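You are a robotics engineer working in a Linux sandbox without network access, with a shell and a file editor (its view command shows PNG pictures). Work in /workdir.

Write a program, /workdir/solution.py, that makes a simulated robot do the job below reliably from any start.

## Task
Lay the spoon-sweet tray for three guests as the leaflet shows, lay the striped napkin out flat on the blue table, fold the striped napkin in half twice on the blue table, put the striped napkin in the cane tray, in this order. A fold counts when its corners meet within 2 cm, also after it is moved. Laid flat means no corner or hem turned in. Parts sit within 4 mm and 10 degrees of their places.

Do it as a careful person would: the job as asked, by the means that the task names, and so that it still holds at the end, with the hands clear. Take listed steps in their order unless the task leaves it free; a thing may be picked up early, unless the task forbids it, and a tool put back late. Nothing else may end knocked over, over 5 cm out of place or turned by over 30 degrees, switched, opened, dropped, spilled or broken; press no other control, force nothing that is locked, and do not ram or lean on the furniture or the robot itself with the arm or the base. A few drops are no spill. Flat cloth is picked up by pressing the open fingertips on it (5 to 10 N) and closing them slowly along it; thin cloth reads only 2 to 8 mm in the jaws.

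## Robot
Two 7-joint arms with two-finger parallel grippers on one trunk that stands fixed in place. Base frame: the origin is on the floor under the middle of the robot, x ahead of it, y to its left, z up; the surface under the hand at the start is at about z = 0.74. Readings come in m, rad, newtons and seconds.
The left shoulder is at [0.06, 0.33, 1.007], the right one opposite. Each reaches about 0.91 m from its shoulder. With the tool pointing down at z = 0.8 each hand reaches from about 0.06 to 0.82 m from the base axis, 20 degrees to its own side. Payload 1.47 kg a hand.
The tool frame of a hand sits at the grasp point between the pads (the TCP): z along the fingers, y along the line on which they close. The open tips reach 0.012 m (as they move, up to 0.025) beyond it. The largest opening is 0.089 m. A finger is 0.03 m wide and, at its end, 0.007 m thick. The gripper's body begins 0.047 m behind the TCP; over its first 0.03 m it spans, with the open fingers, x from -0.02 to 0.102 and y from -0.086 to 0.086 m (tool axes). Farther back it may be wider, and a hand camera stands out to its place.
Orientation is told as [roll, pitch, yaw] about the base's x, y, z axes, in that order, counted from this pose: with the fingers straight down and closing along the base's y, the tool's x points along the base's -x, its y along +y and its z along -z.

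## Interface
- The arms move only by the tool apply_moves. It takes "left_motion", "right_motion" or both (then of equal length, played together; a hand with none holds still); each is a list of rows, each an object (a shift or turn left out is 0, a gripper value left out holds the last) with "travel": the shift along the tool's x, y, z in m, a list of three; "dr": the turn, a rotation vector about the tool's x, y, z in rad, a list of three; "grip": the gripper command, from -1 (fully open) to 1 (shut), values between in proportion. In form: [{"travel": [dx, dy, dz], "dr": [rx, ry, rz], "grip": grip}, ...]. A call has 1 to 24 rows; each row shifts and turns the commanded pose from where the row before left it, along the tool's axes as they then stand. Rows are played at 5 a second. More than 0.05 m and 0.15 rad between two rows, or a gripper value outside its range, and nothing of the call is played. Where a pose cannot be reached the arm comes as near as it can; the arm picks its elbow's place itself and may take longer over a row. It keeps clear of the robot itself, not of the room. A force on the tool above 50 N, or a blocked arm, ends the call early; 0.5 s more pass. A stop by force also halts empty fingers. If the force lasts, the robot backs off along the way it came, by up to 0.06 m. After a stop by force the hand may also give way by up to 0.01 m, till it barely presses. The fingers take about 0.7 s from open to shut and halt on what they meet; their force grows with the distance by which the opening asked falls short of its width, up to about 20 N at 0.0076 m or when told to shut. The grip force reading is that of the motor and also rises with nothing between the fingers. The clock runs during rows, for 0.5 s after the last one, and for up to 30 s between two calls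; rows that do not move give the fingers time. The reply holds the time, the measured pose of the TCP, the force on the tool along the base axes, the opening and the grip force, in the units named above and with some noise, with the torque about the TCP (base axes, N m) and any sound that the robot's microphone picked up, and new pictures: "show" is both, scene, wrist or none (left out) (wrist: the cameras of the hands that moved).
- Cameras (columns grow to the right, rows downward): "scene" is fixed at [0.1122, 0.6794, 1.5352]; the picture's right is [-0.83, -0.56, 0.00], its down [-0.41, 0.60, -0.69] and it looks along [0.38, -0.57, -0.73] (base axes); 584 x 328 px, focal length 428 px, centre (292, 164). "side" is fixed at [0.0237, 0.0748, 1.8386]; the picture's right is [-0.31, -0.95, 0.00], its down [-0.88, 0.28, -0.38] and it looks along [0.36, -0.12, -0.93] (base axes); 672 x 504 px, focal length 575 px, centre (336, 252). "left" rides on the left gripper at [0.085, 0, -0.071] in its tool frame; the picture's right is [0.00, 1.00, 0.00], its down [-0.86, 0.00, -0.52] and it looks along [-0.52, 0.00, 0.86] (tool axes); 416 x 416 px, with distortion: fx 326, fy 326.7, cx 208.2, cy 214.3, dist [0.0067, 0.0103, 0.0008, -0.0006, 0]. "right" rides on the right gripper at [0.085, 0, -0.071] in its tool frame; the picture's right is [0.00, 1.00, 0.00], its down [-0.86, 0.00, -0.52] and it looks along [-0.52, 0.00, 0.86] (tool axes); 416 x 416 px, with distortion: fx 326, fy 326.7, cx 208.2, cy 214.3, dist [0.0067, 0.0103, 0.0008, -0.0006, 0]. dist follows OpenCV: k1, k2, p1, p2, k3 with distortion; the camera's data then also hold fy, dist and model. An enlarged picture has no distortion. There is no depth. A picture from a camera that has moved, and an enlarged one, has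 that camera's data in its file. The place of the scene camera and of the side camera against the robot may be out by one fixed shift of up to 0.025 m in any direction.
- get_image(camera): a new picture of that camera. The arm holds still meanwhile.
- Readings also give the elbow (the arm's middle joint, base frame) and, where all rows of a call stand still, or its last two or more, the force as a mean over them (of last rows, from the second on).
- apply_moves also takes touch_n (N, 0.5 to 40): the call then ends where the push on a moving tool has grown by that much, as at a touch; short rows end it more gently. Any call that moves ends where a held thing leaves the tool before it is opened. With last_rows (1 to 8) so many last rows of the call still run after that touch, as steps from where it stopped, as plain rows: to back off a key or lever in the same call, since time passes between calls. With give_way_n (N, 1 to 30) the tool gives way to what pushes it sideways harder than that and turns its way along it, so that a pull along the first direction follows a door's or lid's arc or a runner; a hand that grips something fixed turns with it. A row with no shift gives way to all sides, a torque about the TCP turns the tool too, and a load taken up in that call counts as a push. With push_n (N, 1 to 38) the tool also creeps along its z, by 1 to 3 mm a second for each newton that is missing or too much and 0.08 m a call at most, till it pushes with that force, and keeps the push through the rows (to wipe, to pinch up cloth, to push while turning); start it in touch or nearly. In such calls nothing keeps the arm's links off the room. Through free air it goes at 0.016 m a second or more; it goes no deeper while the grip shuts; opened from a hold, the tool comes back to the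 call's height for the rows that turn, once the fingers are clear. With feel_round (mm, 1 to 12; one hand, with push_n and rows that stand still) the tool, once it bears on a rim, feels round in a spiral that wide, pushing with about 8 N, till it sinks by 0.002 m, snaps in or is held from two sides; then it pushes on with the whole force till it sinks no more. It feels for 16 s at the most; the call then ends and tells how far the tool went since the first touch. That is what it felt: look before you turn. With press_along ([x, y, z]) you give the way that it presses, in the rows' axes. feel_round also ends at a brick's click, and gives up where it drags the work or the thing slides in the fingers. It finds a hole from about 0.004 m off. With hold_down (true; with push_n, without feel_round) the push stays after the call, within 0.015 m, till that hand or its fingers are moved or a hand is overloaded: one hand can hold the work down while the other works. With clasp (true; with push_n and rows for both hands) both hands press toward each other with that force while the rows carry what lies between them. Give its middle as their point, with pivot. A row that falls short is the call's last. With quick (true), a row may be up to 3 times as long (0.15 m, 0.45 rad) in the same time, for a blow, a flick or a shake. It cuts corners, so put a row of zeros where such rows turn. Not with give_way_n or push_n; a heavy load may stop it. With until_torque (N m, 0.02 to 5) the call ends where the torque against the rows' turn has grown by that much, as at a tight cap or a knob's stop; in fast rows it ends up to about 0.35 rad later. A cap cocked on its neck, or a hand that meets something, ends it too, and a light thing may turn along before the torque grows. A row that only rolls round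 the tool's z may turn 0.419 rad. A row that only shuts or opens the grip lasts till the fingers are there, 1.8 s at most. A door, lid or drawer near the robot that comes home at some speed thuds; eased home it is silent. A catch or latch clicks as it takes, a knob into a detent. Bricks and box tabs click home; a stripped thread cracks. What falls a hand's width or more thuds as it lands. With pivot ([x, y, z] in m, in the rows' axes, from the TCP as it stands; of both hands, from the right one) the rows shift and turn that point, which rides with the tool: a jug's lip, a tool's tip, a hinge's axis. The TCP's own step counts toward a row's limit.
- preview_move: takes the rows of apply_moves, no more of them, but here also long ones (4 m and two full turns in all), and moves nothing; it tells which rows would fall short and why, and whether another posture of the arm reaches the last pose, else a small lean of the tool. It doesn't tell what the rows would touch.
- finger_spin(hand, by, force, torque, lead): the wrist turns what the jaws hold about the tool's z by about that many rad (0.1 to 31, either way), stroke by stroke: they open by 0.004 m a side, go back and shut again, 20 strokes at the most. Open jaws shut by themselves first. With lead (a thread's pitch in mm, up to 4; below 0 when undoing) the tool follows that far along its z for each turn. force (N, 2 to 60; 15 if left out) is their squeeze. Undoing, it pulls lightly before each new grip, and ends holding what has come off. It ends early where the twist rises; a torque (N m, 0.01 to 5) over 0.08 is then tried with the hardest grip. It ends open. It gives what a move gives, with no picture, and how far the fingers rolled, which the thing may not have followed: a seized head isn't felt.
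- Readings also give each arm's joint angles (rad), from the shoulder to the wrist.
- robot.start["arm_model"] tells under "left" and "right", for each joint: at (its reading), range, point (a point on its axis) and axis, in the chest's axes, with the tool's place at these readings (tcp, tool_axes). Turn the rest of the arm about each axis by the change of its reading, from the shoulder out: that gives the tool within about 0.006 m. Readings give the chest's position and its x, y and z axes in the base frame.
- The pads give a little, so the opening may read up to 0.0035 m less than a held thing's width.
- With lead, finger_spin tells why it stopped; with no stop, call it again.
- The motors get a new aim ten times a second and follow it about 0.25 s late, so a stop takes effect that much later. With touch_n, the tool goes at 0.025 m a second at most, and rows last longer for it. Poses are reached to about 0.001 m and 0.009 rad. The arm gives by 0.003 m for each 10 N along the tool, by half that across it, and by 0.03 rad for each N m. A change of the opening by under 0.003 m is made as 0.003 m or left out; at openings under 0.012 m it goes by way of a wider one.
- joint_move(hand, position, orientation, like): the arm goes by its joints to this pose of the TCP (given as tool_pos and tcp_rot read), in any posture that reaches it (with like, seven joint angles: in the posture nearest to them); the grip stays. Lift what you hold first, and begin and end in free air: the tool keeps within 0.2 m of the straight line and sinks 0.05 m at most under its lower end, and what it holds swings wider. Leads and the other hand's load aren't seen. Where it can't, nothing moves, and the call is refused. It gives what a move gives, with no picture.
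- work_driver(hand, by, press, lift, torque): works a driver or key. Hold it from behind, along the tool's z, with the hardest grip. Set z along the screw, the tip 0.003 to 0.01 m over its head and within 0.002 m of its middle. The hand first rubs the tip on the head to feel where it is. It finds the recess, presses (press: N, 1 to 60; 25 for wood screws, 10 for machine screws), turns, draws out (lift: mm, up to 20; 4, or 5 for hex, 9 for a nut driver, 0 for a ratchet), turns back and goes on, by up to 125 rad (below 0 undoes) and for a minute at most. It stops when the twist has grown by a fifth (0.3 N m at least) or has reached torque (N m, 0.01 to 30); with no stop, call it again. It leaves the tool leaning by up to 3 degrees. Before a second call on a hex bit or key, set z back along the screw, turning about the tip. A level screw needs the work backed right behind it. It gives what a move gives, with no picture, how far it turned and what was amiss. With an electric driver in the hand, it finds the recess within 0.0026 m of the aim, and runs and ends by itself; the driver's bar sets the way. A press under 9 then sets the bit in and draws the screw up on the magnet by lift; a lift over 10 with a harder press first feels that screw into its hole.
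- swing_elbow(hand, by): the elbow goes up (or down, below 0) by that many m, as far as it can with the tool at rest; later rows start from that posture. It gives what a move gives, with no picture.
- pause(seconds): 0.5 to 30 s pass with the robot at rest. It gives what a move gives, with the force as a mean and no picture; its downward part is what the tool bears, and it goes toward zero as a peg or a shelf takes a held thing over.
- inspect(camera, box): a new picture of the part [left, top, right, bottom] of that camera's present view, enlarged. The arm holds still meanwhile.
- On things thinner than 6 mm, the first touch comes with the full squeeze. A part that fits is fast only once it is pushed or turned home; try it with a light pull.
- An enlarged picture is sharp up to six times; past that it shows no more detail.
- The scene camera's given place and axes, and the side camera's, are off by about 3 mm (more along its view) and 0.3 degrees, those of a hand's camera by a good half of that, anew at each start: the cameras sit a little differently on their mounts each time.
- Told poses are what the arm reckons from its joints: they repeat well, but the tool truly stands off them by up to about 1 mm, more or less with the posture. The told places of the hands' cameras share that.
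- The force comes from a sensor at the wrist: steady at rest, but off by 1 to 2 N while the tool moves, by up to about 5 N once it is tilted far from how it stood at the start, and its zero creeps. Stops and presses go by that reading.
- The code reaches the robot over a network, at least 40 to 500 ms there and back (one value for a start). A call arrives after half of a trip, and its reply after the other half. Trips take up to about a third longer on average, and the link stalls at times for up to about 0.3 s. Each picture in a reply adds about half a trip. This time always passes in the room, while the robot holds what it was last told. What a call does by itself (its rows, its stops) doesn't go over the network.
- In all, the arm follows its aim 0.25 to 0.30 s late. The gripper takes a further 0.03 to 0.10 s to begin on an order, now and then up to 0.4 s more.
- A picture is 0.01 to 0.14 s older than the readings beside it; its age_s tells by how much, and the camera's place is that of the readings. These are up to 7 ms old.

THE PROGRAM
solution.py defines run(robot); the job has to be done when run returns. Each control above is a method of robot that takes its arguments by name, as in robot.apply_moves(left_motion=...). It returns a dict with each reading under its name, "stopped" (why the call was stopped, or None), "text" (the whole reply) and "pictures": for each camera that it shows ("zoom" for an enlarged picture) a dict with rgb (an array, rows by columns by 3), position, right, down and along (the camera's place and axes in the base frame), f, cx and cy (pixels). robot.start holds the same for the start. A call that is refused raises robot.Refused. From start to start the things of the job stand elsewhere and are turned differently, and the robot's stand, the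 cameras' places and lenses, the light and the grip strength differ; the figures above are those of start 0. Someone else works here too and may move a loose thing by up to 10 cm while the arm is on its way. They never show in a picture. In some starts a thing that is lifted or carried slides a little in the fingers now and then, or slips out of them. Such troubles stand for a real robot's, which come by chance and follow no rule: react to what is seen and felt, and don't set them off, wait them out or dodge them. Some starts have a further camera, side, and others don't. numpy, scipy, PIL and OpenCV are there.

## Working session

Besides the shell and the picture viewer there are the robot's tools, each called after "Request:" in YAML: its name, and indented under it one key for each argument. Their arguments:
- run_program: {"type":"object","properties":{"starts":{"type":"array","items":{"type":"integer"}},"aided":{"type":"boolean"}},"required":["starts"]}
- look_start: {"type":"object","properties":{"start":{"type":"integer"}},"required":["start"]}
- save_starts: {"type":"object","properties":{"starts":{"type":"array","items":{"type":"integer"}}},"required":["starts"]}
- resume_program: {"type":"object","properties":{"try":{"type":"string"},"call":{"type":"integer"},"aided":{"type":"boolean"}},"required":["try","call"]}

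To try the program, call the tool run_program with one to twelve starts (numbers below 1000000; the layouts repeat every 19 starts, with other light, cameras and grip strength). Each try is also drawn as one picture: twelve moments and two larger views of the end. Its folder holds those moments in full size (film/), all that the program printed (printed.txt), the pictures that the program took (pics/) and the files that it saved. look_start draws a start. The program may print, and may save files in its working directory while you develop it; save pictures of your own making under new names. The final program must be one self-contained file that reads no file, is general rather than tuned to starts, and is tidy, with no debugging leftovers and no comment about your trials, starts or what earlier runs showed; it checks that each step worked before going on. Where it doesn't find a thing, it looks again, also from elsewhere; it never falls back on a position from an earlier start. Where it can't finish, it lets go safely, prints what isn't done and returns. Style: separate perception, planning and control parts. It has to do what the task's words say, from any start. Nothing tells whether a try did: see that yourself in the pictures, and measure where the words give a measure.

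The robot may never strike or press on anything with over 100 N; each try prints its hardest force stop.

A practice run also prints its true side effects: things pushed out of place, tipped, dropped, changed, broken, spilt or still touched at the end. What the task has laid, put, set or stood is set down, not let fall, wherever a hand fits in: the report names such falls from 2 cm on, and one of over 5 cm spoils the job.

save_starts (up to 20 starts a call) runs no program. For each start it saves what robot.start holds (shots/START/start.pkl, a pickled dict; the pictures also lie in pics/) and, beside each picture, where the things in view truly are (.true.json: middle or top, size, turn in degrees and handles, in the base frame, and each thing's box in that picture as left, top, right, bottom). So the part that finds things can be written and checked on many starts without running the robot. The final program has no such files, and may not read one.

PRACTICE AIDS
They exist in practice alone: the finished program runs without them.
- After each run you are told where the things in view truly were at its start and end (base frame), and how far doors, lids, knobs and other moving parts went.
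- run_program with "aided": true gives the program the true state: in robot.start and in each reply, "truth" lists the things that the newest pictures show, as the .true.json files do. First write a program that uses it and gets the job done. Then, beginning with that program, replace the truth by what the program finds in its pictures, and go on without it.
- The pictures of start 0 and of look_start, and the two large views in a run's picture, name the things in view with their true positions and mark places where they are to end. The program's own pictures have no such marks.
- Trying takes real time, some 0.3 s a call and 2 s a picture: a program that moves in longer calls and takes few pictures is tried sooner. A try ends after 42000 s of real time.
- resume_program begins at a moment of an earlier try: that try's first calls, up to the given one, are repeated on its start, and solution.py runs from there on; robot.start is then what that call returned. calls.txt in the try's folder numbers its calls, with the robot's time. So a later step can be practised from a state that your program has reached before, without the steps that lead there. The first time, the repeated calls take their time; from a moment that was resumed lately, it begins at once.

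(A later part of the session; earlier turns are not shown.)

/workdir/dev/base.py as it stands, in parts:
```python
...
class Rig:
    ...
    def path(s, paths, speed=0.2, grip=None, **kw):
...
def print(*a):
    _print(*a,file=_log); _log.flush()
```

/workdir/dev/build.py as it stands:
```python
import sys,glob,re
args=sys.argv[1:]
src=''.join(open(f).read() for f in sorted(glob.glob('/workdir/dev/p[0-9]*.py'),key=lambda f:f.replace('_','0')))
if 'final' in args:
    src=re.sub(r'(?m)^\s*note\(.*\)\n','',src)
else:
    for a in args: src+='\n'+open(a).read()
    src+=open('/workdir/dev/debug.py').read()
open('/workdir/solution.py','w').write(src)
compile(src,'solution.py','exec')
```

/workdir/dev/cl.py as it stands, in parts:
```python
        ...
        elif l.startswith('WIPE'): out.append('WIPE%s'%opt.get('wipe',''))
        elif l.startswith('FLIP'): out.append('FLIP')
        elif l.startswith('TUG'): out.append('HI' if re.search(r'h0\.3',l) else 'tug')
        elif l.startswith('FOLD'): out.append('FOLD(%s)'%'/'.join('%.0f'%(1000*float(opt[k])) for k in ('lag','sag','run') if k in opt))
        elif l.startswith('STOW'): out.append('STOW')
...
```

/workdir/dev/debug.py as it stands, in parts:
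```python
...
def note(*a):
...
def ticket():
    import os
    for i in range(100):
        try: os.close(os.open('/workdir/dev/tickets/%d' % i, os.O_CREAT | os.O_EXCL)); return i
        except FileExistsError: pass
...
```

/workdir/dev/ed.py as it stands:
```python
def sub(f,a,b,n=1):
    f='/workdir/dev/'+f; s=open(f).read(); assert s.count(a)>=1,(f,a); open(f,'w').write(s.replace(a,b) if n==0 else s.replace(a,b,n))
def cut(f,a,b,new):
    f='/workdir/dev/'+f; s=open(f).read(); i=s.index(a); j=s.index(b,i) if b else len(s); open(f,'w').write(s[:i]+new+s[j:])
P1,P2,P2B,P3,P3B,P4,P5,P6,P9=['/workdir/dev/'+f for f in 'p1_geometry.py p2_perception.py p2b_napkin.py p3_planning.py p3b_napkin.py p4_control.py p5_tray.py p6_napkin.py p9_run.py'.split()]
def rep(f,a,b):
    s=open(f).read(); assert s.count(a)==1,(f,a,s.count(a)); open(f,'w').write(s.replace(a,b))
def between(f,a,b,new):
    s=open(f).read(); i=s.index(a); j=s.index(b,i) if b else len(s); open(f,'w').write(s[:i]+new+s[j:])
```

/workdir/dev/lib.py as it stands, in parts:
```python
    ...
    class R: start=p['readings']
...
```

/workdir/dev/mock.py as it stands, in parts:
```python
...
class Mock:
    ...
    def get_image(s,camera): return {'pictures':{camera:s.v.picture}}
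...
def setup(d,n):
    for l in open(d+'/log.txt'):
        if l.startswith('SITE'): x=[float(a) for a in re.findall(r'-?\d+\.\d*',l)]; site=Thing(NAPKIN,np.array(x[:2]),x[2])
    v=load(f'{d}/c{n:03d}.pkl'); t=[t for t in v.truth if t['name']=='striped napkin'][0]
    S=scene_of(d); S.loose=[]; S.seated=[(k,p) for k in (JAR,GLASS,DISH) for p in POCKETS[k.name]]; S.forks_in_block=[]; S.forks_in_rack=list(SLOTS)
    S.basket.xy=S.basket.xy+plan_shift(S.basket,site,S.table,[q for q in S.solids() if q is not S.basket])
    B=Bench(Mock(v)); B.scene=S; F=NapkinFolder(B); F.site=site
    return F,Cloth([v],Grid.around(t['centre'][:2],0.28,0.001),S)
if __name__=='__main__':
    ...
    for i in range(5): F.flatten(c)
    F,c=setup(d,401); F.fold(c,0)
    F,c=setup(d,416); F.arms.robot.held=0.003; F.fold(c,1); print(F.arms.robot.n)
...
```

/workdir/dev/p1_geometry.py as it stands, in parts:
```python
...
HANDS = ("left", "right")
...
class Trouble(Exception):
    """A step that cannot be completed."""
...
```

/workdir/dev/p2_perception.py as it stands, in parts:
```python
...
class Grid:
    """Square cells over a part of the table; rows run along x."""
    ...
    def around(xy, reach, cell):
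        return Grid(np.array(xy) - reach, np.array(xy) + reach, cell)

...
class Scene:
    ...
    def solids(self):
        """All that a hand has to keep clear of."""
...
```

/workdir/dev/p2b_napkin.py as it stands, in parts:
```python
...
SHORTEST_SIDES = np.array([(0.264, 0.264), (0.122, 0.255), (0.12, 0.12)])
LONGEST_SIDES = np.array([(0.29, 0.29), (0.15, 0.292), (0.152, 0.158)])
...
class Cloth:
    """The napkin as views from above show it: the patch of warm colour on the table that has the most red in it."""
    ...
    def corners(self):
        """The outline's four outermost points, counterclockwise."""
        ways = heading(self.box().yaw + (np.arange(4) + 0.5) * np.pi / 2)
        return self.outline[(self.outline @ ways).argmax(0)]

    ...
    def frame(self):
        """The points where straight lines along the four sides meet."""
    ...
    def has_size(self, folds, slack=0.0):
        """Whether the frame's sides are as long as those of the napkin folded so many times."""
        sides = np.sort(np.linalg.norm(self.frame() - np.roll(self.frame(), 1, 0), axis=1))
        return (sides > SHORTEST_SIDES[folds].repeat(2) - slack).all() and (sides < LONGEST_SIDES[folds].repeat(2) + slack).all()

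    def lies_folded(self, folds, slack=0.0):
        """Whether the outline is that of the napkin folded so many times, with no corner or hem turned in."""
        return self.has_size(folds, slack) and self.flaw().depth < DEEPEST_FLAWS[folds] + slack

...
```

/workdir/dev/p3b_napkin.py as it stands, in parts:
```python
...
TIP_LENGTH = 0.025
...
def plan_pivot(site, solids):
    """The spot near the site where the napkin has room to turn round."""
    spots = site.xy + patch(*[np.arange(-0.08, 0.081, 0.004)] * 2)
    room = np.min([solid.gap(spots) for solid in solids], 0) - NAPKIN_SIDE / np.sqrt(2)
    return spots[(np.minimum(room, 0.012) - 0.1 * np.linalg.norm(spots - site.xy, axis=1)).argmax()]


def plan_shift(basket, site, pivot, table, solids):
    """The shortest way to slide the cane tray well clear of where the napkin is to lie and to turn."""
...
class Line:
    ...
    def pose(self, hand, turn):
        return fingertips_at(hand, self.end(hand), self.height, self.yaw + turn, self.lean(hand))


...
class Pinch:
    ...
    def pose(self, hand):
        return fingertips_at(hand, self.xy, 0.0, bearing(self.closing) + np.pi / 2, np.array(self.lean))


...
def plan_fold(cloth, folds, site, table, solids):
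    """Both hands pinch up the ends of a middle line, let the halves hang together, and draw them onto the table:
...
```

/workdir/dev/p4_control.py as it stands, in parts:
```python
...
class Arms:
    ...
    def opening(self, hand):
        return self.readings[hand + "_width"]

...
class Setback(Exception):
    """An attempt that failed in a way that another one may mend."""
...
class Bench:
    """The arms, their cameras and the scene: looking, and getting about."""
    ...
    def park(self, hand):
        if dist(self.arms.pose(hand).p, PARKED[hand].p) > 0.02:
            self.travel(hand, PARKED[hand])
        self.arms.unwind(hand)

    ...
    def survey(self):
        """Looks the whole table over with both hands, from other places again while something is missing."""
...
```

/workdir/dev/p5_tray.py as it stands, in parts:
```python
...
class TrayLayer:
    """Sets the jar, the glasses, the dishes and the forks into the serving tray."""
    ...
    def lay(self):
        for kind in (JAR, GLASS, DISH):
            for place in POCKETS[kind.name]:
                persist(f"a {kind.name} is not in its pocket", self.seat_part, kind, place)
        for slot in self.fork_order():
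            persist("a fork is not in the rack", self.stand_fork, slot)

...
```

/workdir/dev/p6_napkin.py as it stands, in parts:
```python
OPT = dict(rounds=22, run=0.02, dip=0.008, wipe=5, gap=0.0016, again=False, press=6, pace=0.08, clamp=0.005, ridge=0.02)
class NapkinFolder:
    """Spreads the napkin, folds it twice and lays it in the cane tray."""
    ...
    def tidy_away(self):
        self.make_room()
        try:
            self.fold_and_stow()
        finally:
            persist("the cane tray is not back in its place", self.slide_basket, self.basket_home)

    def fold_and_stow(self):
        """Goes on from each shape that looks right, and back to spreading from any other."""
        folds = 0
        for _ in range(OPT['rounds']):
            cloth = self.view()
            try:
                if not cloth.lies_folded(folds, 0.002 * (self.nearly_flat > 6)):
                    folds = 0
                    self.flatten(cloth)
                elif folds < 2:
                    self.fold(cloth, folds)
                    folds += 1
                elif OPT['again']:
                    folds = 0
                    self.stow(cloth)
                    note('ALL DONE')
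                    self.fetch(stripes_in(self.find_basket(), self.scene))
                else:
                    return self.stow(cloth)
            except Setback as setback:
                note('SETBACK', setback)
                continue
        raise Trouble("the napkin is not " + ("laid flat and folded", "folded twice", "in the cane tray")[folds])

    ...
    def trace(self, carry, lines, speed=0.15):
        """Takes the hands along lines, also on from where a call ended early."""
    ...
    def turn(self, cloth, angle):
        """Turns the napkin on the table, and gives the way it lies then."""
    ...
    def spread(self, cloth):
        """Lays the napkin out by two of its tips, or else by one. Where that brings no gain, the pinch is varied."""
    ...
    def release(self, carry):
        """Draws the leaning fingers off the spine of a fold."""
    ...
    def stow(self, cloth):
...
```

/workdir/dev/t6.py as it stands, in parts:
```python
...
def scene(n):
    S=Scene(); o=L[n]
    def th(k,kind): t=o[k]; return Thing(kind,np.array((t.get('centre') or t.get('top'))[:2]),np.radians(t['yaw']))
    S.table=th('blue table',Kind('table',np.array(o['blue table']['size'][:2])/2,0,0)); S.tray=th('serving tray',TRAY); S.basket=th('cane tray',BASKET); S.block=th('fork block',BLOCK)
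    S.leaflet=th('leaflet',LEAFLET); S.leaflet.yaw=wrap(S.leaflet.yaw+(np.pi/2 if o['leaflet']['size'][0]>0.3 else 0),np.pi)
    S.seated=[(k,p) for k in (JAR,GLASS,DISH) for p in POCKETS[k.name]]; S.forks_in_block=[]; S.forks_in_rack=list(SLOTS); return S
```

```bash
cd /workdir; cat > /tmp/e4.py <<'EOF'
import sys; sys.path.insert(0,'/workdir/dev')
from ed import *
between(P2B,'''        """Whether the frame's sides''','    def lies_folded','''        """Whether the sides are as long as those of the napkin folded so many times."""
        framed, outer = (np.sort(np.linalg.norm(four - np.roll(four, 1, 0), axis=1)) for four in (self.frame(), self.corners()))
        return ((framed > SHORTEST_SIDES[folds].repeat(2) - slack).all()
                and (np.maximum(framed, outer) < LONGEST_SIDES[folds].repeat(2) + slack).all())

''')
rep(P6,"0.002 * (self.nearly_flat > 6)","0.002 * (folds == 0 and self.nearly_flat > 6)")
rep(P6,"                    folds = 0\n                    self.stow(cloth)","                    folds = self.nearly_flat = 0\n                    self.stow(cloth)")
f='/workdir/dev/mock.py'
rep(f,"S.basket.xy=S.basket.xy+plan_shift(S.basket,site,S.table,[q for q in S.solids() if q is not S.basket])","O=[q for q in S.solids() if q is not S.basket]; pv=plan_pivot(site,O); S.basket.xy=S.basket.xy+plan_shift(S.basket,site,pv,S.table,O)")
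rep(f,"F.site=site\n    return F,Cloth([v],Grid.around(t['centre'][:2],0.28,0.001),S)","F.site=site; F.pivot=pv; F.spine=0.0; c=Cloth([v],Grid.around(t['centre'][:2],0.28,0.001),S); F.view=lambda:c\n    return F,c")
rep(f,"    F,c=setup(d,401)","    F.turn(c,3.0)\n    F,c=setup(d,401)")
rep('/workdir/dev/cl.py',"        elif l.startswith('FLIP')","        elif l.startswith('TURN'): out.append('TURN%.0f%s'%(57.3*float(w[2]),'' if float(w[3])>0 else 'no'))\n        elif l.startswith('FLIP')")
rep('/workdir/dev/cl.py',"('lag','sag','run')","('clamp','ridge')")
EOF
python3 /tmp/e4.py; OMP_NUM_THREADS=1 python3 dev/mock.py 2>&1 | cut -c1-150 | tail -22
cat > dev/xj.py <<'EOF'

import random
LIMIT = 78 * 60
def _truth(self, tag):
    r = self.arms.robot; A = self.arms
    tips = np.array([A.pose(h).p + TIP_LENGTH * A.pose(h).R[:, 2] for h in HANDS])
    r.get_image(camera='right')
    t = [t for t in r.truth or [] if t['name'] == 'striped napkin']
    note('STAGE', tag, r.n, str(dict(tips=np.round(tips, 4).tolist(), C=t[0]['own_corners'] if t else None, w=[A.opening(h) for h in HANDS])))
def _fold(self, cloth, folds):
    OPT.update(clamp=random.choice((0.005, 0.012)), ridge=0.02); note('OPT', *(['clamp=%g' % OPT['clamp']] if folds else []))
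    carry = plan_fold(cloth, folds, self.site, self.scene.table, self.scene.solids())
    if not carry or carry.margin < -0.008:
        note('NOFOLD', carry and carry.margin); self.spread(cloth); raise Setback("it lies out of reach")
    note('FOLD', carry.up[0], carry.down[-1], carry.margin)
    (self.clamp_ridge if folds else self.pinch_up)(cloth, carry)
    if folds: _truth(self, 'C')
    self.trace(carry, carry.up, 0.12)
    if folds: _truth(self, 'H')
    self.trace(carry, carry.down, 0.12)
    if folds: _truth(self, 'std')
    self.release(carry)
NapkinFolder.fold = _fold
_view = NapkinFolder.view
def _timed_view(self):
    if _time.time() - _T0 > LIMIT: raise Trouble('time')
    return _view(self)
NapkinFolder.view = _timed_view
def run(robot):
    random.seed(ticket()); OPT.update(rounds=60, again=True)
    B = Bench(robot); B.survey()
    try: TrayLayer(B).lay()
    except Trouble as t: note('TROUBLE', t)
    note('TRAY DONE', robot.n); robot.tag = 'cloth'
    try: NapkinFolder(B).tidy_away()
    except Trouble as t: note('TROUBLE', t)
    for hand in HANDS: B.park(hand)
EOF
rm -f dev/tickets/*; python3 dev/build.py dev/xj.py; python3 -c "print([(s,s%19) for s in range(232,260)])"; df -h /workdir | tail -1
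```

```text
TUG Tip(xy=array([0.498, 0.07 ]), outward=array([0.3827, 0.9239]), turn=np.float64(1.0471975511965976), likeness=np.float32(0.78450924)) Line(middle=a
PINCH r2.0 0.03712588349459586 Style(opening=0.038, push=6, cover=0.55, inset=0.0, turn=0.0)
EDGE Tip(xy=array([0.498, 0.07 ]), outward=array([0.3827, 0.9239]), turn=np.float64(1.0471975511965976), likeness=np.float32(0.78450924)) Tip(xy=array
PINCH l2.0 r2.0 0.00530379252473403 Style(opening=0.044, push=3, cover=1.0, inset=0.025, turn=0.0)
SPAN 0.1468128059809497 0.276 -0.1
EDGE Tip(xy=array([ 0.371, -0.207]), outward=array([-0.7071, -0.7071]), turn=np.float64(1.0995574287564276), likeness=np.float32(0.28184924)) Tip(xy=a
EDGE Tip(xy=array([ 0.605, -0.13 ]), outward=array([ 0.9026, -0.4305]), turn=np.float64(1.3613568165555772), likeness=np.float32(1.0)) Tip(xy=array([ 
PINCH l2.0 r2.0 0.014872668282437641 Style(opening=0.05, push=7, cover=1.0, inset=0.012, turn=0.0)
SPAN 0.1761618573925695 0.276 -0.1
EDGE Tip(xy=array([ 0.371, -0.207]), outward=array([-0.7071, -0.7071]), turn=np.float64(1.0995574287564276), likeness=np.float32(0.28184924)) Tip(xy=a
EDGE Tip(xy=array([ 0.605, -0.13 ]), outward=array([ 0.9026, -0.4305]), turn=np.float64(1.3613568165555772), likeness=np.float32(1.0)) Tip(xy=array([ 
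PINCH l2.0 r2.0 0.0030000000000000677 Style(opening=0.038, push=3, cover=1.0, inset=0.004, turn=0.0)
SPAN 0.19559204994068644 0.276 -0.09999999999999991
TURN right 3.0 0.033321800729836586
FOLD Line(middle=array([ 0.4817, -0.095 ]), yaw=1.5706050122471704, span=0.256244788515977, height=0.14534838008841822, tilt=0.0, splay=0.0) Line(midd
PINCH l2.0 r2.0 0.009943771890405791 Style(opening=0.037, push=7, cover=1.0, inset=0.008, turn=0.0)
FOLD Line(middle=array([ 0.4834, -0.0248]), yaw=-0.03923347681349787, span=0.11119968245895534, height=0.13425612693580236, tilt=0.0, splay=0.06) Line
PINCH l3.0 r3.0 0.017773027288309786 Style(opening=0.06, push=10, cover=1.0, inset=0.014, turn=0.0)
13
STOW Line(middle=array([ 0.441, -0.426]), yaw=np.float64(-0.16978079964282405), span=0.0, height=0.01, tilt=0.0, splay=0.0) 0.027764007708696373
it was moved
PINCH r10.0 0.02259702714967814 Style(opening=0.05, push=10, cover=1.0, inset=0.0, turn=0.0)
[(232, 4), (233, 5), (234, 6), (235, 7), (236, 8), (237, 9), (238, 10), (239, 11), (240, 12), (241, 13), (242, 14), (243, 15), (244, 16), (245, 17), (246, 18), (247, 0), (248, 1), (249, 2), (250, 3), (251, 4), (252, 5), (253, 6), (254, 7), (255, 8), (256, 9), (257, 10), (258, 11), (259, 12)]
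/dev/vda        252G   12G   71G  14% /
```

Request:
run_program:
  starts: [232,233,234,237,239,240,241,243,246,247,248,250]
  aided: true

```text
start 232: the program ran to its end; ended at 2084 s after 1005 calls; force stops 0; side effects: none; picture: runs/045_start232/film.png
truly, at the start (base frame, m): serving tray middle [0.659, 0.161, 0.761], turned -85.0 degrees; guest glass middle [0.589, 0.51, 0.778], turned -46.0 degrees; sweet dish middle [0.456, 0.215, 0.756], turned 45.0 degrees; guest glass middle [0.738, 0.478, 0.778], turned 169.0 degrees; sweet dish middle [0.434, -0.114, 0.756], turned -166.0 degrees; guest glass middle [0.579, 0.387, 0.778], turned 10.0 degrees; sweet dish middle [0.524, 0.105, 0.756], turned -177.0 degrees; sweet fork middle [0.374, 0.046, 0.8], turned -90.0 degrees; fig sweet jar middle [0.443, 0.466, 0.774], turned 85.0 degrees; striped napkin middle [0.571, -0.184, 0.756], its own corners [[0.468, -0.134, 0.742], [0.498, -0.182, 0.741], [0.658, -0.188, 0.741], [0.639, -0.1, 0.741]], 30% lying open; blue table top [0.705, 0.0, 0.74], turned 90.0 degrees; cane tray top [0.579, -0.453, 0.745], turned 126.0 degrees; fork block middle [0.371, 0.07, 0.757], turned -90.0 degrees; leaflet middle [0.879, 0.136, 0.873], turned -88.0 degrees; cane tray middle [0.579, -0.453, 0.751], turned -54.0 degrees
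truly, at the end (base frame, m): serving tray middle [0.658, 0.166, 0.761], turned -85.0 degrees; guest glass middle [0.686, 0.272, 0.786], turned -122.0 degrees; sweet dish middle [0.62, 0.201, 0.764], turned 14.0 degrees; sweet fork middle [0.635, 0.064, 0.808], turned 95.0 degrees; guest glass middle [0.691, 0.207, 0.786], turned 104.0 degrees; sweet dish middle [0.615, 0.267, 0.764], turned -161.0 degrees; sweet fork middle [0.636, 0.044, 0.808], turned -85.0 degrees; guest glass middle [0.697, 0.143, 0.786], turned -38.0 degrees; sweet dish middle [0.626, 0.137, 0.764], turned 162.0 degrees; sweet fork middle [0.628, 0.088, 0.808], turned -85.0 degrees; fig sweet jar middle [0.703, 0.068, 0.782], turned 39.0 degrees; striped napkin middle [0.422, -0.155, 0.744], its own corners [[0.332, -0.317, 0.747], [0.493, -0.147, 0.743], [0.419, 0.031, 0.75], [0.542, -0.194, 0.755]], 51% lying open; blue table top [0.705, 0.0, 0.74], turned 90.0 degrees; cane tray top [0.58, -0.452, 0.745], turned 126.0 degrees

start 233: the program ran to its end; ended at 2036 s after 850 calls; force stops 0; side effects: none; picture: runs/045_start233/film.png
truly, at the start (base frame, m): serving tray middle [0.5, 0.161, 0.761], turned -88.0 degrees; guest glass middle [0.548, 0.362, 0.778], turned 13.0 degrees; sweet dish middle [0.247, 0.571, 0.756], turned -149.0 degrees; sweet fork middle [0.229, 0.097, 0.8], turned -84.0 degrees; guest glass middle [0.446, 0.391, 0.778], turned -71.0 degrees; sweet dish middle [0.266, 0.238, 0.756], turned 27.0 degrees; sweet fork middle [0.232, 0.073, 0.8], turned -84.0 degrees; guest glass middle [0.665, 0.523, 0.778], turned -148.0 degrees; sweet dish middle [0.356, 0.393, 0.756], turned -42.0 degrees; sweet fork middle [0.239, 0.05,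 0.8], turned -84.0 degrees; fig sweet jar middle [0.368, 0.093, 0.774], turned 10.0 degrees; striped napkin middle [0.443, -0.072, 0.755], its own corners [[0.349, -0.006, 0.741], [0.369, -0.031, 0.741], [0.537, -0.113, 0.741], [0.535, -0.006, 0.741]], 31% lying open; blue table top [0.555, 0.05, 0.74], turned 90.0 degrees; cane tray top [0.367, -0.377, 0.745], turned 111.0 degrees; fork block middle [0.234, 0.073, 0.757], turned -84.0 degrees; leaflet middle [0.787, 0.086, 0.873], turned -90.0 degrees
truly, at the end (base frame, m): serving tray middle [0.5, 0.161, 0.761], turned -88.0 degrees; guest glass middle [0.537, 0.137, 0.786], turned -35.0 degrees; sweet dish middle [0.462, 0.264, 0.764], turned 113.0 degrees; sweet fork middle [0.463, 0.084, 0.808], turned -88.0 degrees; guest glass middle [0.536, 0.202, 0.786], turned -139.0 degrees; sweet dish middle [0.467, 0.135, 0.764], turned 9.0 degrees; sweet fork middle [0.468, 0.038, 0.808], turned -89.0 degrees; guest glass middle [0.533, 0.267, 0.786], turned 134.0 degrees; sweet dish middle [0.465, 0.199, 0.764], turned -100.0 degrees; sweet fork middle [0.466, 0.062, 0.808], turned -89.0 degrees; fig sweet jar middle [0.539, 0.061, 0.782], turned 11.0 degrees; striped napkin middle [0.421, -0.219, 0.75], its own corners [[0.545, -0.253, 0.741], [0.378, -0.235, 0.75], [0.385, -0.214, 0.747], [0.491, -0.319, 0.746]], 36% lying open; blue table top [0.555, 0.05, 0.74], turned 90.0 degrees; cane tray top [0.366, -0.377, 0.745], turned 111.0 degrees; cane tray middle [0.366, -0.377, 0.751], turned -69.0 degrees

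start 234: the program ran to its end; ended at 1966 s after 923 calls; force stops 0; side effects: none; picture: runs/045_start234/film.png
truly, at the start (base frame, m): serving tray middle [0.587, 0.133, 0.761], turned 97.0 degrees; guest glass middle [0.51, 0.386, 0.778], turned 24.0 degrees; sweet dish middle [0.587, 0.474, 0.756], turned -128.0 degrees; sweet fork middle [0.392, 0.166, 0.8], turned -74.0 degrees; guest glass middle [0.688, 0.409, 0.778], turned 110.0 degrees; sweet dish middle [0.481, 0.522, 0.756], turned 177.0 degrees; sweet fork middle [0.398, 0.143, 0.8], turned -74.0 degrees; guest glass middle [0.674, 0.534, 0.778], turned 107.0 degrees; sweet dish middle [0.405, 0.371, 0.756], turned 119.0 degrees; sweet fork middle [0.41, 0.121, 0.8], turned -74.0 degrees; fig sweet jar middle [0.358, -0.063, 0.774], turned -71.0 degrees; striped napkin middle [0.524, -0.186, 0.754], its own corners [[0.444, -0.099, 0.741], [0.47, -0.148, 0.741], [0.616, -0.259, 0.741], [0.63, -0.158, 0.741]], 31% lying open; blue table top [0.705, 0.0, 0.74], turned 90.0 degrees; cane tray top [0.61, -0.466, 0.745], turned 111.0 degrees; fork block middle [0.401, 0.143, 0.757], turned -74.0 degrees
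truly, at the end (base frame, m): serving tray middle [0.587, 0.133, 0.761], turned 97.0 degrees; guest glass middle [0.549, 0.153, 0.786], turned -19.0 degrees; sweet dish middle [0.626, 0.096, 0.764], turned 176.0 degrees; sweet fork middle [0.609, 0.26, 0.808], turned 97.0 degrees; guest glass middle [0.556, 0.088, 0.786], turned 53.0 degrees; sweet dish middle [0.636, 0.032, 0.764], turned 109.0 degrees; sweet fork middle [0.613, 0.212, 0.808], turned -83.0 degrees; guest glass middle [0.565, 0.023, 0.786], turned 34.0 degrees; sweet dish middle [0.616, 0.16, 0.764], turned 72.0 degrees; sweet fork middle [0.609, 0.236, 0.808], turned -83.0 degrees; fig sweet jar middle [0.537, 0.226, 0.782], turned -28.0 degrees; striped napkin middle [0.419, -0.18, 0.749], its own corners [[0.48, -0.292, 0.741], [0.543, -0.225, 0.748], [0.37, -0.12, 0.741], [0.405, -0.054, 0.741]], 38% lying open; blue table top [0.705, 0.0, 0.74], turned 90.0 degrees; cane tray top [0.61, -0.466, 0.745], turned 112.0 degrees

start 237: the program ran to its end; ended at 2089 s after 924 calls; force stops 0; side effects: none; picture: runs/045_start237/film.png
truly, at the start (base frame, m): serving tray middle [0.475, 0.11, 0.761], turned 83.0 degrees; guest glass middle [0.462, 0.503, 0.778], turned -168.0 degrees; sweet dish middle [0.505, 0.406, 0.756], turned -30.0 degrees; sweet fork middle [0.335, 0.031, 0.8], turned -97.0 degrees; guest glass middle [0.293, 0.155, 0.778], turned 68.0 degrees; sweet dish middle [0.29, 0.471, 0.756], turned 27.0 degrees; sweet fork middle [0.333, 0.007, 0.8], turned -97.0 degrees; guest glass middle [0.613, 0.295, 0.778], turned -95.0 degrees; sweet dish middle [0.257, 0.045, 0.756], turned -92.0 degrees; sweet fork middle [0.335, -0.017, 0.8], turned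 -97.0 degrees; fig sweet jar middle [0.344, 0.361, 0.774], turned -122.0 degrees; striped napkin middle [0.466, -0.163, 0.755], its own corners [[0.364, -0.108, 0.741], [0.402, -0.15, 0.741], [0.569, -0.194, 0.741], [0.53, -0.083, 0.741]], 31% lying open; blue table top [0.555, 0.0, 0.74], turned 90.0 degrees; cane tray top [0.455, -0.472, 0.745], turned 126.0 degrees; cane tray middle [0.455, -0.472, 0.751], turned -54.0 degrees; fork block middle [0.335, 0.007, 0.757], turned -97.0 degrees
truly, at the end (base frame, m): serving tray middle [0.475, 0.11, 0.761], turned 83.0 degrees; guest glass middle [0.428, 0.01, 0.786], turned 101.0 degrees; sweet dish middle [0.504, 0.065, 0.764], turned -97.0 degrees; sweet fork middle [0.519, 0.204, 0.808], turned 83.0 degrees; guest glass middle [0.442, 0.139, 0.786], turned 51.0 degrees; sweet dish middle [0.497, 0.0, 0.764], turned -60.0 degrees; sweet fork middle [0.52, 0.181, 0.808], turned -97.0 degrees; guest glass middle [0.436, 0.074, 0.786], turned -175.0 degrees; sweet dish middle [0.512, 0.132, 0.764], turned -74.0 degrees; sweet fork middle [0.526, 0.229, 0.808], turned -97.0 degrees; fig sweet jar middle [0.451, 0.213, 0.782], turned -144.0 degrees; striped napkin middle [0.428, -0.243, 0.746], its own corners [[0.265, -0.173, 0.741], [0.472, -0.133, 0.756], [0.588, -0.318, 0.741], [0.376, -0.387, 0.741]], 73% lying open; blue table top [0.555, 0.0, 0.74], turned 90.0 degrees; cane tray top [0.447, -0.472, 0.745], turned 126.0 degrees; cane tray middle [0.447, -0.472, 0.751], turned -54.0 degrees

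start 239: the program ran to its end; ended at 2369 s after 956 calls; force stops 0; side effects: none; picture: runs/045_start239/film.png
truly, at the start (base frame, m): serving tray middle [0.482, 0.072, 0.761], turned 94.0 degrees; guest glass middle [0.336, 0.218, 0.778], turned 171.0 degrees; sweet dish middle [0.223, 0.32, 0.756], turned 101.0 degrees; sweet fork middle [0.287, -0.017, 0.8], turned -121.0 degrees; guest glass middle [0.441, 0.291, 0.778], turned -178.0 degrees; sweet dish middle [0.2, 0.152, 0.756], turned 153.0 degrees; sweet fork middle [0.275, -0.037, 0.8], turned -121.0 degrees; guest glass middle [0.612, 0.31, 0.778], turned 138.0 degrees; sweet dish middle [0.249, -0.154, 0.756], turned 73.0 degrees; sweet fork middle [0.267, -0.061, 0.8], turned -121.0 degrees; fig sweet jar middle [0.335, 0.07, 0.774], turned -103.0 degrees; striped napkin middle [0.431, -0.24, 0.755], its own corners [[0.339, -0.176, 0.741], [0.362, -0.22, 0.741], [0.525, -0.277, 0.741], [0.466, -0.127, 0.741]], 35% lying open; blue table top [0.555, -0.1, 0.74], turned 90.0 degrees; cane tray top [0.342, -0.549, 0.745], turned 101.0 degrees; leaflet middle [0.734, 0.01, 0.873], turned -100.0 degrees; fork block middle [0.277, -0.039, 0.757], turned -121.0 degrees
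truly, at the end (base frame, m): serving tray middle [0.482, 0.072, 0.761], turned 94.0 degrees; guest glass middle [0.446, 0.095, 0.786], turned 150.0 degrees; sweet dish middle [0.524, -0.029, 0.764], turned 165.0 degrees; sweet fork middle [0.513, 0.174, 0.808], turned 94.0 degrees; guest glass middle [0.45, 0.03, 0.786], turned 131.0 degrees; sweet dish middle [0.514, 0.1, 0.764], turned 131.0 degrees; sweet fork middle [0.513, 0.149, 0.808], turned -86.0 degrees; guest glass middle [0.454, -0.035, 0.786], turned 82.0 degrees; sweet dish middle [0.52, 0.035, 0.764], turned 97.0 degrees; sweet fork middle [0.51, 0.197, 0.808], turned -87.0 degrees; fig sweet jar middle [0.44, 0.169, 0.782], turned -74.0 degrees; striped napkin middle [0.417, -0.291, 0.743], its own corners [[0.473, -0.11, 0.743], [0.235, -0.234, 0.747], [0.351, -0.451, 0.742], [0.565, -0.34, 0.741]], 95% lying open; blue table top [0.555, -0.1, 0.74], turned 90.0 degrees; cane tray top [0.343, -0.55, 0.745], turned 101.0 degrees; cane tray middle [0.343, -0.55, 0.751], turned -79.0 degrees

start 240: the program ran to its end; ended at 2984 s after 1734 calls; force stops 0; side effects: none; picture: runs/045_start240/film.png
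truly, at the start (base frame, m): serving tray middle [0.576, 0.188, 0.761], turned -91.0 degrees; guest glass middle [0.485, 0.5, 0.778], turned 63.0 degrees; sweet dish middle [0.655, 0.618, 0.756], turned 164.0 degrees; sweet fork middle [0.331, 0.151, 0.8], turned -97.0 degrees; guest glass middle [0.347, 0.513, 0.778], turned -124.0 degrees; sweet dish middle [0.445, 0.378, 0.756], turned -93.0 degrees; sweet fork middle [0.328, 0.127, 0.8], turned -97.0 degrees; guest glass middle [0.449, 0.246, 0.778], turned 61.0 degrees; sweet dish middle [0.355, 0.366, 0.756], turned 163.0 degrees; sweet fork middle [0.33, 0.103, 0.8], turned -97.0 degrees; fig sweet jar middle [0.441, 0.144, 0.774], turned -108.0 degrees; striped napkin middle [0.508, -0.041, 0.756], its own corners [[0.399, 0.0, 0.741], [0.44, -0.036, 0.741], [0.592, -0.049, 0.741], [0.527, 0.047, 0.769]], 33% lying open; blue table top [0.655, 0.1, 0.74], turned 90.0 degrees; cane tray top [0.416, -0.315, 0.745], turned 100.0 degrees; cane tray middle [0.416, -0.315, 0.751], turned -80.0 degrees; fork block middle [0.331, 0.127, 0.757], turned -97.0 degrees
truly, at the end (base frame, m): serving tray middle [0.576, 0.188, 0.761], turned -91.0 degrees; guest glass middle [0.613, 0.228, 0.786], turned -18.0 degrees; sweet dish middle [0.542, 0.23, 0.764], turned 83.0 degrees; sweet fork middle [0.331, 0.151, 0.8], turned -97.0 degrees; guest glass middle [0.614, 0.293, 0.786], turned 155.0 degrees; sweet dish middle [0.543, 0.166, 0.764], turned -142.0 degrees; sweet fork middle [0.328, 0.127, 0.8], turned -97.0 degrees; guest glass middle [0.611, 0.162, 0.786], turned 26.0 degrees; sweet dish middle [0.543, 0.166, 0.778], turned 108.0 degrees; sweet fork middle [0.33, 0.103, 0.8], turned -97.0 degrees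; fig sweet jar middle [0.609, 0.088, 0.782], turned -105.0 degrees; striped napkin middle [0.476, -0.149, 0.746], its own corners [[0.304, -0.077, 0.742], [0.372, -0.225, 0.742], [0.631, -0.259, 0.745], [0.536, -0.047, 0.742]], 71% lying open; blue table top [0.655, 0.1, 0.74], turned 90.0 degrees; cane tray top [0.416, -0.314, 0.745], turned 100.0 degrees

start 241: the program ran to its end; ended at 2450 s after 1028 calls; force stops 1, the hardest at 58 N; side effects: none; picture: runs/045_start241/film.png
truly, at the start (base frame, m): serving tray middle [0.46, 0.054, 0.761], turned -85.0 degrees; guest glass middle [0.29, 0.212, 0.778], turned -11.0 degrees; sweet dish middle [0.356, 0.381, 0.756], turned 0.0 degrees; sweet fork middle [0.235, -0.066, 0.8], turned -67.0 degrees; guest glass middle [0.612, 0.421, 0.778], turned -18.0 degrees; sweet dish middle [0.515, 0.477, 0.756], turned 86.0 degrees; sweet fork middle [0.244, -0.088, 0.8], turned -67.0 degrees; guest glass middle [0.473, 0.35, 0.778], turned 53.0 degrees; sweet dish middle [0.299, 0.076, 0.756], turned 1.0 degrees; sweet fork middle [0.258, -0.109, 0.8], turned -67.0 degrees; fig sweet jar middle [0.387, 0.279, 0.774], turned -122.0 degrees; striped napkin middle [0.386, -0.23, 0.754], its own corners [[0.285, -0.172, 0.742], [0.305, -0.214, 0.741], [0.479, -0.256, 0.741], [0.47, -0.152, 0.741]], 31% lying open; blue table top [0.555, -0.05, 0.74], turned 90.0 degrees; cane tray top [0.404, -0.491, 0.745], turned 56.0 degrees; fork block middle [0.246, -0.087, 0.757], turned -67.0 degrees; leaflet middle [0.751, 0.151, 0.873], turned -88.0 degrees
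truly, at the end (base frame, m): serving tray middle [0.462, 0.062, 0.761], turned -84.0 degrees; guest glass middle [0.5, 0.042, 0.786], turned -24.0 degrees; sweet dish middle [0.424, 0.1, 0.764], turned -55.0 degrees; sweet fork middle [0.43, -0.016, 0.808], turned -84.0 degrees; guest glass middle [0.487, 0.171, 0.786], turned -84.0 degrees; sweet dish middle [0.418, 0.165, 0.764], turned 21.0 degrees; sweet fork middle [0.44, -0.064, 0.808], turned -85.0 degrees; guest glass middle [0.495, 0.106, 0.786], turned -6.0 degrees; sweet dish middle [0.431, 0.034, 0.764], turned 1.0 degrees; sweet fork middle [0.439, -0.04, 0.808], turned -84.0 degrees; fig sweet jar middle [0.509, -0.032, 0.782], turned -151.0 degrees; striped napkin middle [0.406, -0.254, 0.745], its own corners [[0.281, -0.159, 0.744], [0.435, -0.138, 0.741], [0.577, -0.337, 0.741], [0.387, -0.362, 0.747]], 74% lying open; blue table top [0.555, -0.05, 0.74], turned 90.0 degrees; cane tray top [0.403, -0.49, 0.745], turned 56.0 degrees; cane tray middle [0.403, -0.49, 0.751], turned -124.0 degrees

start 243: the program ran to its end; ended at 1867 s after 863 calls; force stops 0; side effects: none; picture: runs/045_start243/film.png
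truly, at the start (base frame, m): serving tray middle [0.658, 0.056, 0.761], turned -92.0 degrees; guest glass middle [0.807, 0.348, 0.778], turned -80.0 degrees; sweet dish middle [0.539, 0.336, 0.756], turned 100.0 degrees; sweet fork middle [0.41, 0.04, 0.8], turned -93.0 degrees; guest glass middle [0.536, 0.435, 0.778], turned 32.0 degrees; sweet dish middle [0.484, 0.045, 0.756], turned 100.0 degrees; sweet fork middle [0.408, 0.016, 0.8], turned -93.0 degrees; guest glass middle [0.484, 0.209, 0.778], turned -150.0 degrees; sweet dish middle [0.387, 0.223, 0.756], turned 50.0 degrees; sweet fork middle [0.413, -0.008, 0.8], turned -93.0 degrees; fig sweet jar middle [0.619, 0.304, 0.774], turned 93.0 degrees; striped napkin middle [0.548, -0.224, 0.755], its own corners [[0.434, -0.187, 0.741], [0.478, -0.226, 0.741], [0.643, -0.228, 0.741], [0.606, -0.13, 0.741]], 31% lying open; blue table top [0.705, -0.05, 0.74], turned 90.0 degrees; cane tray top [0.561, -0.462, 0.745], turned 94.0 degrees; fork block middle [0.411, 0.016, 0.757], turned -93.0 degrees; cane tray middle [0.561, -0.462, 0.751], turned -86.0 degrees
truly, at the end (base frame, m): serving tray middle [0.658, 0.056, 0.761], turned -92.0 degrees; guest glass middle [0.697, 0.095, 0.786], turned -152.0 degrees; sweet dish middle [0.627, 0.099, 0.764], turned 49.0 degrees; sweet fork middle [0.619, -0.04, 0.808], turned -92.0 degrees; guest glass middle [0.699, 0.16, 0.786], turned -40.0 degrees; sweet dish middle [0.624, 0.033, 0.764], turned 78.0 degrees; sweet fork middle [0.619, -0.016, 0.808], turned -92.0 degrees; guest glass middle [0.694, 0.031, 0.786], turned 120.0 degrees; sweet dish middle [0.629, 0.163, 0.764], turned 18.0 degrees; sweet fork middle [0.618, -0.065, 0.808], turned 88.0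 degrees; fig sweet jar middle [0.69, -0.045, 0.782], turned 95.0 degrees; striped napkin middle [0.508, -0.317, 0.747], its own corners [[0.362, -0.412, 0.741], [0.476, -0.179, 0.741], [0.68, -0.318, 0.741], [0.527, -0.272, 0.751]], 51% lying open; blue table top [0.705, -0.05, 0.74], turned 90.0 degrees

start 246: the program ran to its end; ended at 2250 s after 1138 calls; force stops 0; side effects: none; picture: runs/045_start246/film.png
truly, at the start (base frame, m): serving tray middle [0.61, 0.044, 0.761], turned -83.0 degrees; guest glass middle [0.68, 0.445, 0.778], turned -64.0 degrees; sweet dish middle [0.379, 0.389, 0.756], turned -71.0 degrees; sweet fork middle [0.32, 0.073, 0.8], turned -84.0 degrees; guest glass middle [0.56, 0.486, 0.778], turned 107.0 degrees; sweet dish middle [0.408, 0.14, 0.756], turned -152.0 degrees; sweet fork middle [0.323, 0.049, 0.8], turned -84.0 degrees; guest glass middle [0.66, 0.362, 0.778], turned 64.0 degrees; sweet dish middle [0.45, 0.236, 0.756], turned -89.0 degrees; sweet fork middle [0.33, 0.026, 0.8], turned -84.0 degrees; fig sweet jar middle [0.553, 0.373, 0.774], turned 169.0 degrees; striped napkin middle [0.572, -0.213, 0.755], its own corners [[0.482, -0.139, 0.743], [0.51, -0.182, 0.741], [0.656, -0.252, 0.741], [0.622, -0.134, 0.741]], 30% lying open; blue table top [0.655, -0.05, 0.74], turned 90.0 degrees; cane tray top [0.582, -0.518, 0.745], turned 118.0 degrees; fork block middle [0.325, 0.049, 0.757], turned -84.0 degrees
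truly, at the end (base frame, m): serving tray middle [0.61, 0.044, 0.761], turned -83.0 degrees; guest glass middle [0.64, 0.088, 0.786], turned -127.0 degrees; sweet dish middle [0.565, 0.146, 0.764], turned -124.0 degrees; sweet fork middle [0.584, -0.035, 0.808], turned 96.0 degrees; guest glass middle [0.634, 0.153, 0.786], turned 39.0 degrees; sweet dish middle [0.58, 0.017, 0.764], turned -165.0 degrees; sweet fork middle [0.422, -0.263, 0.744], turned 25.0 degrees; guest glass middle [0.65, 0.024, 0.786], turned 33.0 degrees; sweet dish middle [0.572, 0.08, 0.764], turned -118.0 degrees; sweet fork middle [0.582, -0.057, 0.808], turned -84.0 degrees; fig sweet jar middle [0.658, -0.05, 0.782], turned -174.0 degrees; striped napkin middle [0.472, -0.318, 0.744], its own corners [[0.642, -0.359, 0.741], [0.494, -0.147, 0.751], [0.284, -0.29, 0.743], [0.454, -0.486, 0.742]], 90% lying open; blue table top [0.655, -0.05, 0.74], turned 90.0 degrees; cane tray top [0.585, -0.521, 0.745], turned 119.0 degrees

start 247: the program ran to its end; ended at 2318 s after 1022 calls; force stops 0; side effects: none; picture: runs/045_start247/film.png
truly, at the start (base frame, m): serving tray middle [0.536, 0.117, 0.761], turned -98.0 degrees; guest glass middle [0.41, 0.405, 0.778], turned 129.0 degrees; sweet dish middle [0.271, 0.227, 0.756], turned 111.0 degrees; sweet fork middle [0.344, 0.09, 0.8], turned -78.0 degrees; guest glass middle [0.54, 0.428, 0.778], turned 31.0 degrees; sweet dish middle [0.361, 0.3, 0.756], turned -75.0 degrees; sweet fork middle [0.349, 0.066, 0.8], turned -78.0 degrees; guest glass middle [0.496, 0.326, 0.778], turned 56.0 degrees; sweet dish middle [0.449, -0.097, 0.756], turned -111.0 degrees; sweet fork middle [0.359, 0.044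, 0.8], turned -78.0 degrees; fig sweet jar middle [0.374, 0.199, 0.774], turned 131.0 degrees; striped napkin middle [0.468, -0.205, 0.755], its own corners [[0.357, -0.154, 0.741], [0.399, -0.19, 0.741], [0.548, -0.212, 0.741], [0.526, -0.111, 0.742]], 32% lying open; blue table top [0.605, -0.05, 0.74], turned 90.0 degrees; cane tray top [0.466, -0.45, 0.745], turned 128.0 degrees; fork block middle [0.352, 0.067, 0.757], turned -78.0 degrees; cane tray middle [0.466, -0.45, 0.751], turned -52.0 degrees
truly, at the end (base frame, m): serving tray middle [0.536, 0.117, 0.761], turned -98.0 degrees; guest glass middle [0.585, 0.217, 0.786], turned 52.0 degrees; sweet dish middle [0.516, 0.226, 0.764], turned -2.0 degrees; sweet fork middle [0.493, 0.048, 0.808], turned 82.0 degrees; guest glass middle [0.577, 0.153, 0.786], turned -46.0 degrees; sweet dish middle [0.509, 0.162, 0.764], turned -129.0 degrees; sweet fork middle [0.484, 0.0, 0.808], turned -98.0 degrees; guest glass middle [0.568, 0.088, 0.786], turned 3.0 degrees; sweet dish middle [0.5, 0.097, 0.764], turned -125.0 degrees; sweet fork middle [0.487, 0.024, 0.808], turned -98.0 degrees; fig sweet jar middle [0.559, 0.014, 0.782], turned 120.0 degrees; striped napkin middle [0.446, -0.238, 0.744], its own corners [[0.501, -0.061, 0.741], [0.265, -0.186, 0.741], [0.38, -0.396, 0.741], [0.589, -0.297, 0.741]], 87% lying open; blue table top [0.605, -0.05, 0.74], turned 90.0 degrees; cane tray top [0.465, -0.45, 0.745], turned 128.0 degrees; cane tray middle [0.465, -0.45, 0.751], turned -52.0 degrees

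start 248: the program ran to its end; ended at 2450 s after 1119 calls; force stops 0; side effects: none; picture: runs/045_start248/film.png
truly, at the start (base frame, m): serving tray middle [0.639, 0.168, 0.761], turned -98.0 degrees; guest glass middle [0.553, 0.379, 0.778], turned 1.0 degrees; sweet dish middle [0.465, 0.143, 0.756], turned -66.0 degrees; sweet fork middle [0.371, 0.148, 0.8], turned -94.0 degrees; guest glass middle [0.655, 0.409, 0.778], turned 173.0 degrees; sweet dish middle [0.732, 0.514, 0.756], turned -83.0 degrees; sweet fork middle [0.369, 0.124, 0.8], turned -94.0 degrees; guest glass middle [0.408, 0.442, 0.778], turned 123.0 degrees; sweet dish middle [0.44, 0.342, 0.756], turned 71.0 degrees; sweet fork middle [0.373, 0.099, 0.8], turned -94.0 degrees; fig sweet jar middle [0.42, -0.049, 0.774], turned -66.0 degrees; striped napkin middle [0.553, -0.135, 0.755], its own corners [[0.462, -0.07, 0.741], [0.481, -0.1, 0.741], [0.651, -0.175, 0.741], [0.624, -0.059, 0.741]], 31% lying open; blue table top [0.705, 0.05, 0.74], turned 90.0 degrees; cane tray top [0.606, -0.383, 0.745], turned 85.0 degrees; fork block middle [0.372, 0.123, 0.757], turned -94.0 degrees; cane tray middle [0.606, -0.383, 0.751], turned -95.0 degrees
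truly, at the end (base frame, m): serving tray middle [0.639, 0.168, 0.761], turned -98.0 degrees; guest glass middle [0.672, 0.137, 0.786], turned -56.0 degrees; sweet dish middle [0.602, 0.146, 0.764], turned -100.0 degrees; sweet fork middle [0.588, 0.074, 0.808], turned 81.0 degrees; guest glass middle [0.682, 0.201, 0.786], turned 95.0 degrees; sweet dish middle [0.621, 0.276, 0.764], turned -56.0 degrees; sweet fork middle [0.583, 0.054, 0.808], turned -98.0 degrees; guest glass middle [0.689, 0.267, 0.786], turned 156.0 degrees; sweet dish middle [0.613, 0.211, 0.764], turned 13.0 degrees; sweet fork middle [0.597, 0.098, 0.808], turned -98.0 degrees; fig sweet jar middle [0.66, 0.062, 0.782], turned -45.0 degrees; striped napkin middle [0.486, -0.144, 0.741], its own corners [[0.626, -0.28, 0.742], [0.609, -0.019, 0.741], [0.345, -0.01, 0.741], [0.353, -0.283, 0.747]], 98% lying open; blue table top [0.705, 0.05, 0.74], turned 90.0 degrees; cane tray top [0.608, -0.384, 0.745], turned 85.0 degrees

start 250: the program ran to its end; ended at 2254 s after 1021 calls; force stops 0; side effects: none; picture: runs/045_start250/film.png
truly, at the start (base frame, m): serving tray middle [0.547, 0.307, 0.761], turned 179.0 degrees; guest glass middle [0.61, 0.614, 0.778], turned 96.0 degrees; sweet dish middle [0.35, 0.435, 0.756], turned -75.0 degrees; sweet fork middle [0.354, 0.165, 0.8], turned -88.0 degrees; guest glass middle [0.473, 0.483, 0.778], turned -132.0 degrees; sweet dish middle [0.442, 0.066, 0.756], turned 164.0 degrees; sweet fork middle [0.355, 0.141, 0.8], turned -88.0 degrees; guest glass middle [0.467, 0.592, 0.778], turned 16.0 degrees; sweet dish middle [0.344, 0.267, 0.756], turned 86.0 degrees; sweet fork middle [0.362, 0.117,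 0.8], turned -88.0 degrees; fig sweet jar middle [0.541, 0.13, 0.774], turned 20.0 degrees; striped napkin middle [0.555, -0.143, 0.757], its own corners [[0.453, -0.093, 0.741], [0.492, -0.126, 0.74], [0.652, -0.17, 0.741], [0.611, -0.056, 0.744]], 31% lying open; blue table top [0.655, 0.05, 0.74], turned 90.0 degrees; cane tray top [0.518, -0.403, 0.745], turned 58.0 degrees; fork block middle [0.358, 0.141, 0.757], turned -88.0 degrees
truly, at the end (base frame, m): serving tray middle [0.547, 0.307, 0.761], turned 179.0 degrees; guest glass middle [0.652, 0.269, 0.786], turned 66.0 degrees; sweet dish middle [0.588, 0.339, 0.764], turned -60.0 degrees; sweet fork middle [0.425, 0.345, 0.808], turned 179.0 degrees; guest glass middle [0.522, 0.271, 0.786], turned -158.0 degrees; sweet dish middle [0.652, 0.337, 0.764], turned -124.0 degrees; sweet fork middle [0.472, 0.344, 0.808], turned -1.0 degrees; guest glass middle [0.586, 0.27, 0.786], turned -25.0 degrees; sweet dish middle [0.523, 0.339, 0.764], turned 146.0 degrees; sweet fork middle [0.448, 0.344, 0.808], turned -1.0 degrees; fig sweet jar middle [0.446, 0.271, 0.782], turned 34.0 degrees; striped napkin middle [0.487, -0.075, 0.742], its own corners [[0.371, -0.23, 0.741], [0.627, -0.18, 0.74], [0.593, 0.079, 0.75], [0.357, 0.026, 0.741]], 95% lying open; blue table top [0.655, 0.05, 0.74], turned 90.0 degrees; cane tray top [0.518, -0.403, 0.745], turned 58.0 degrees
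```

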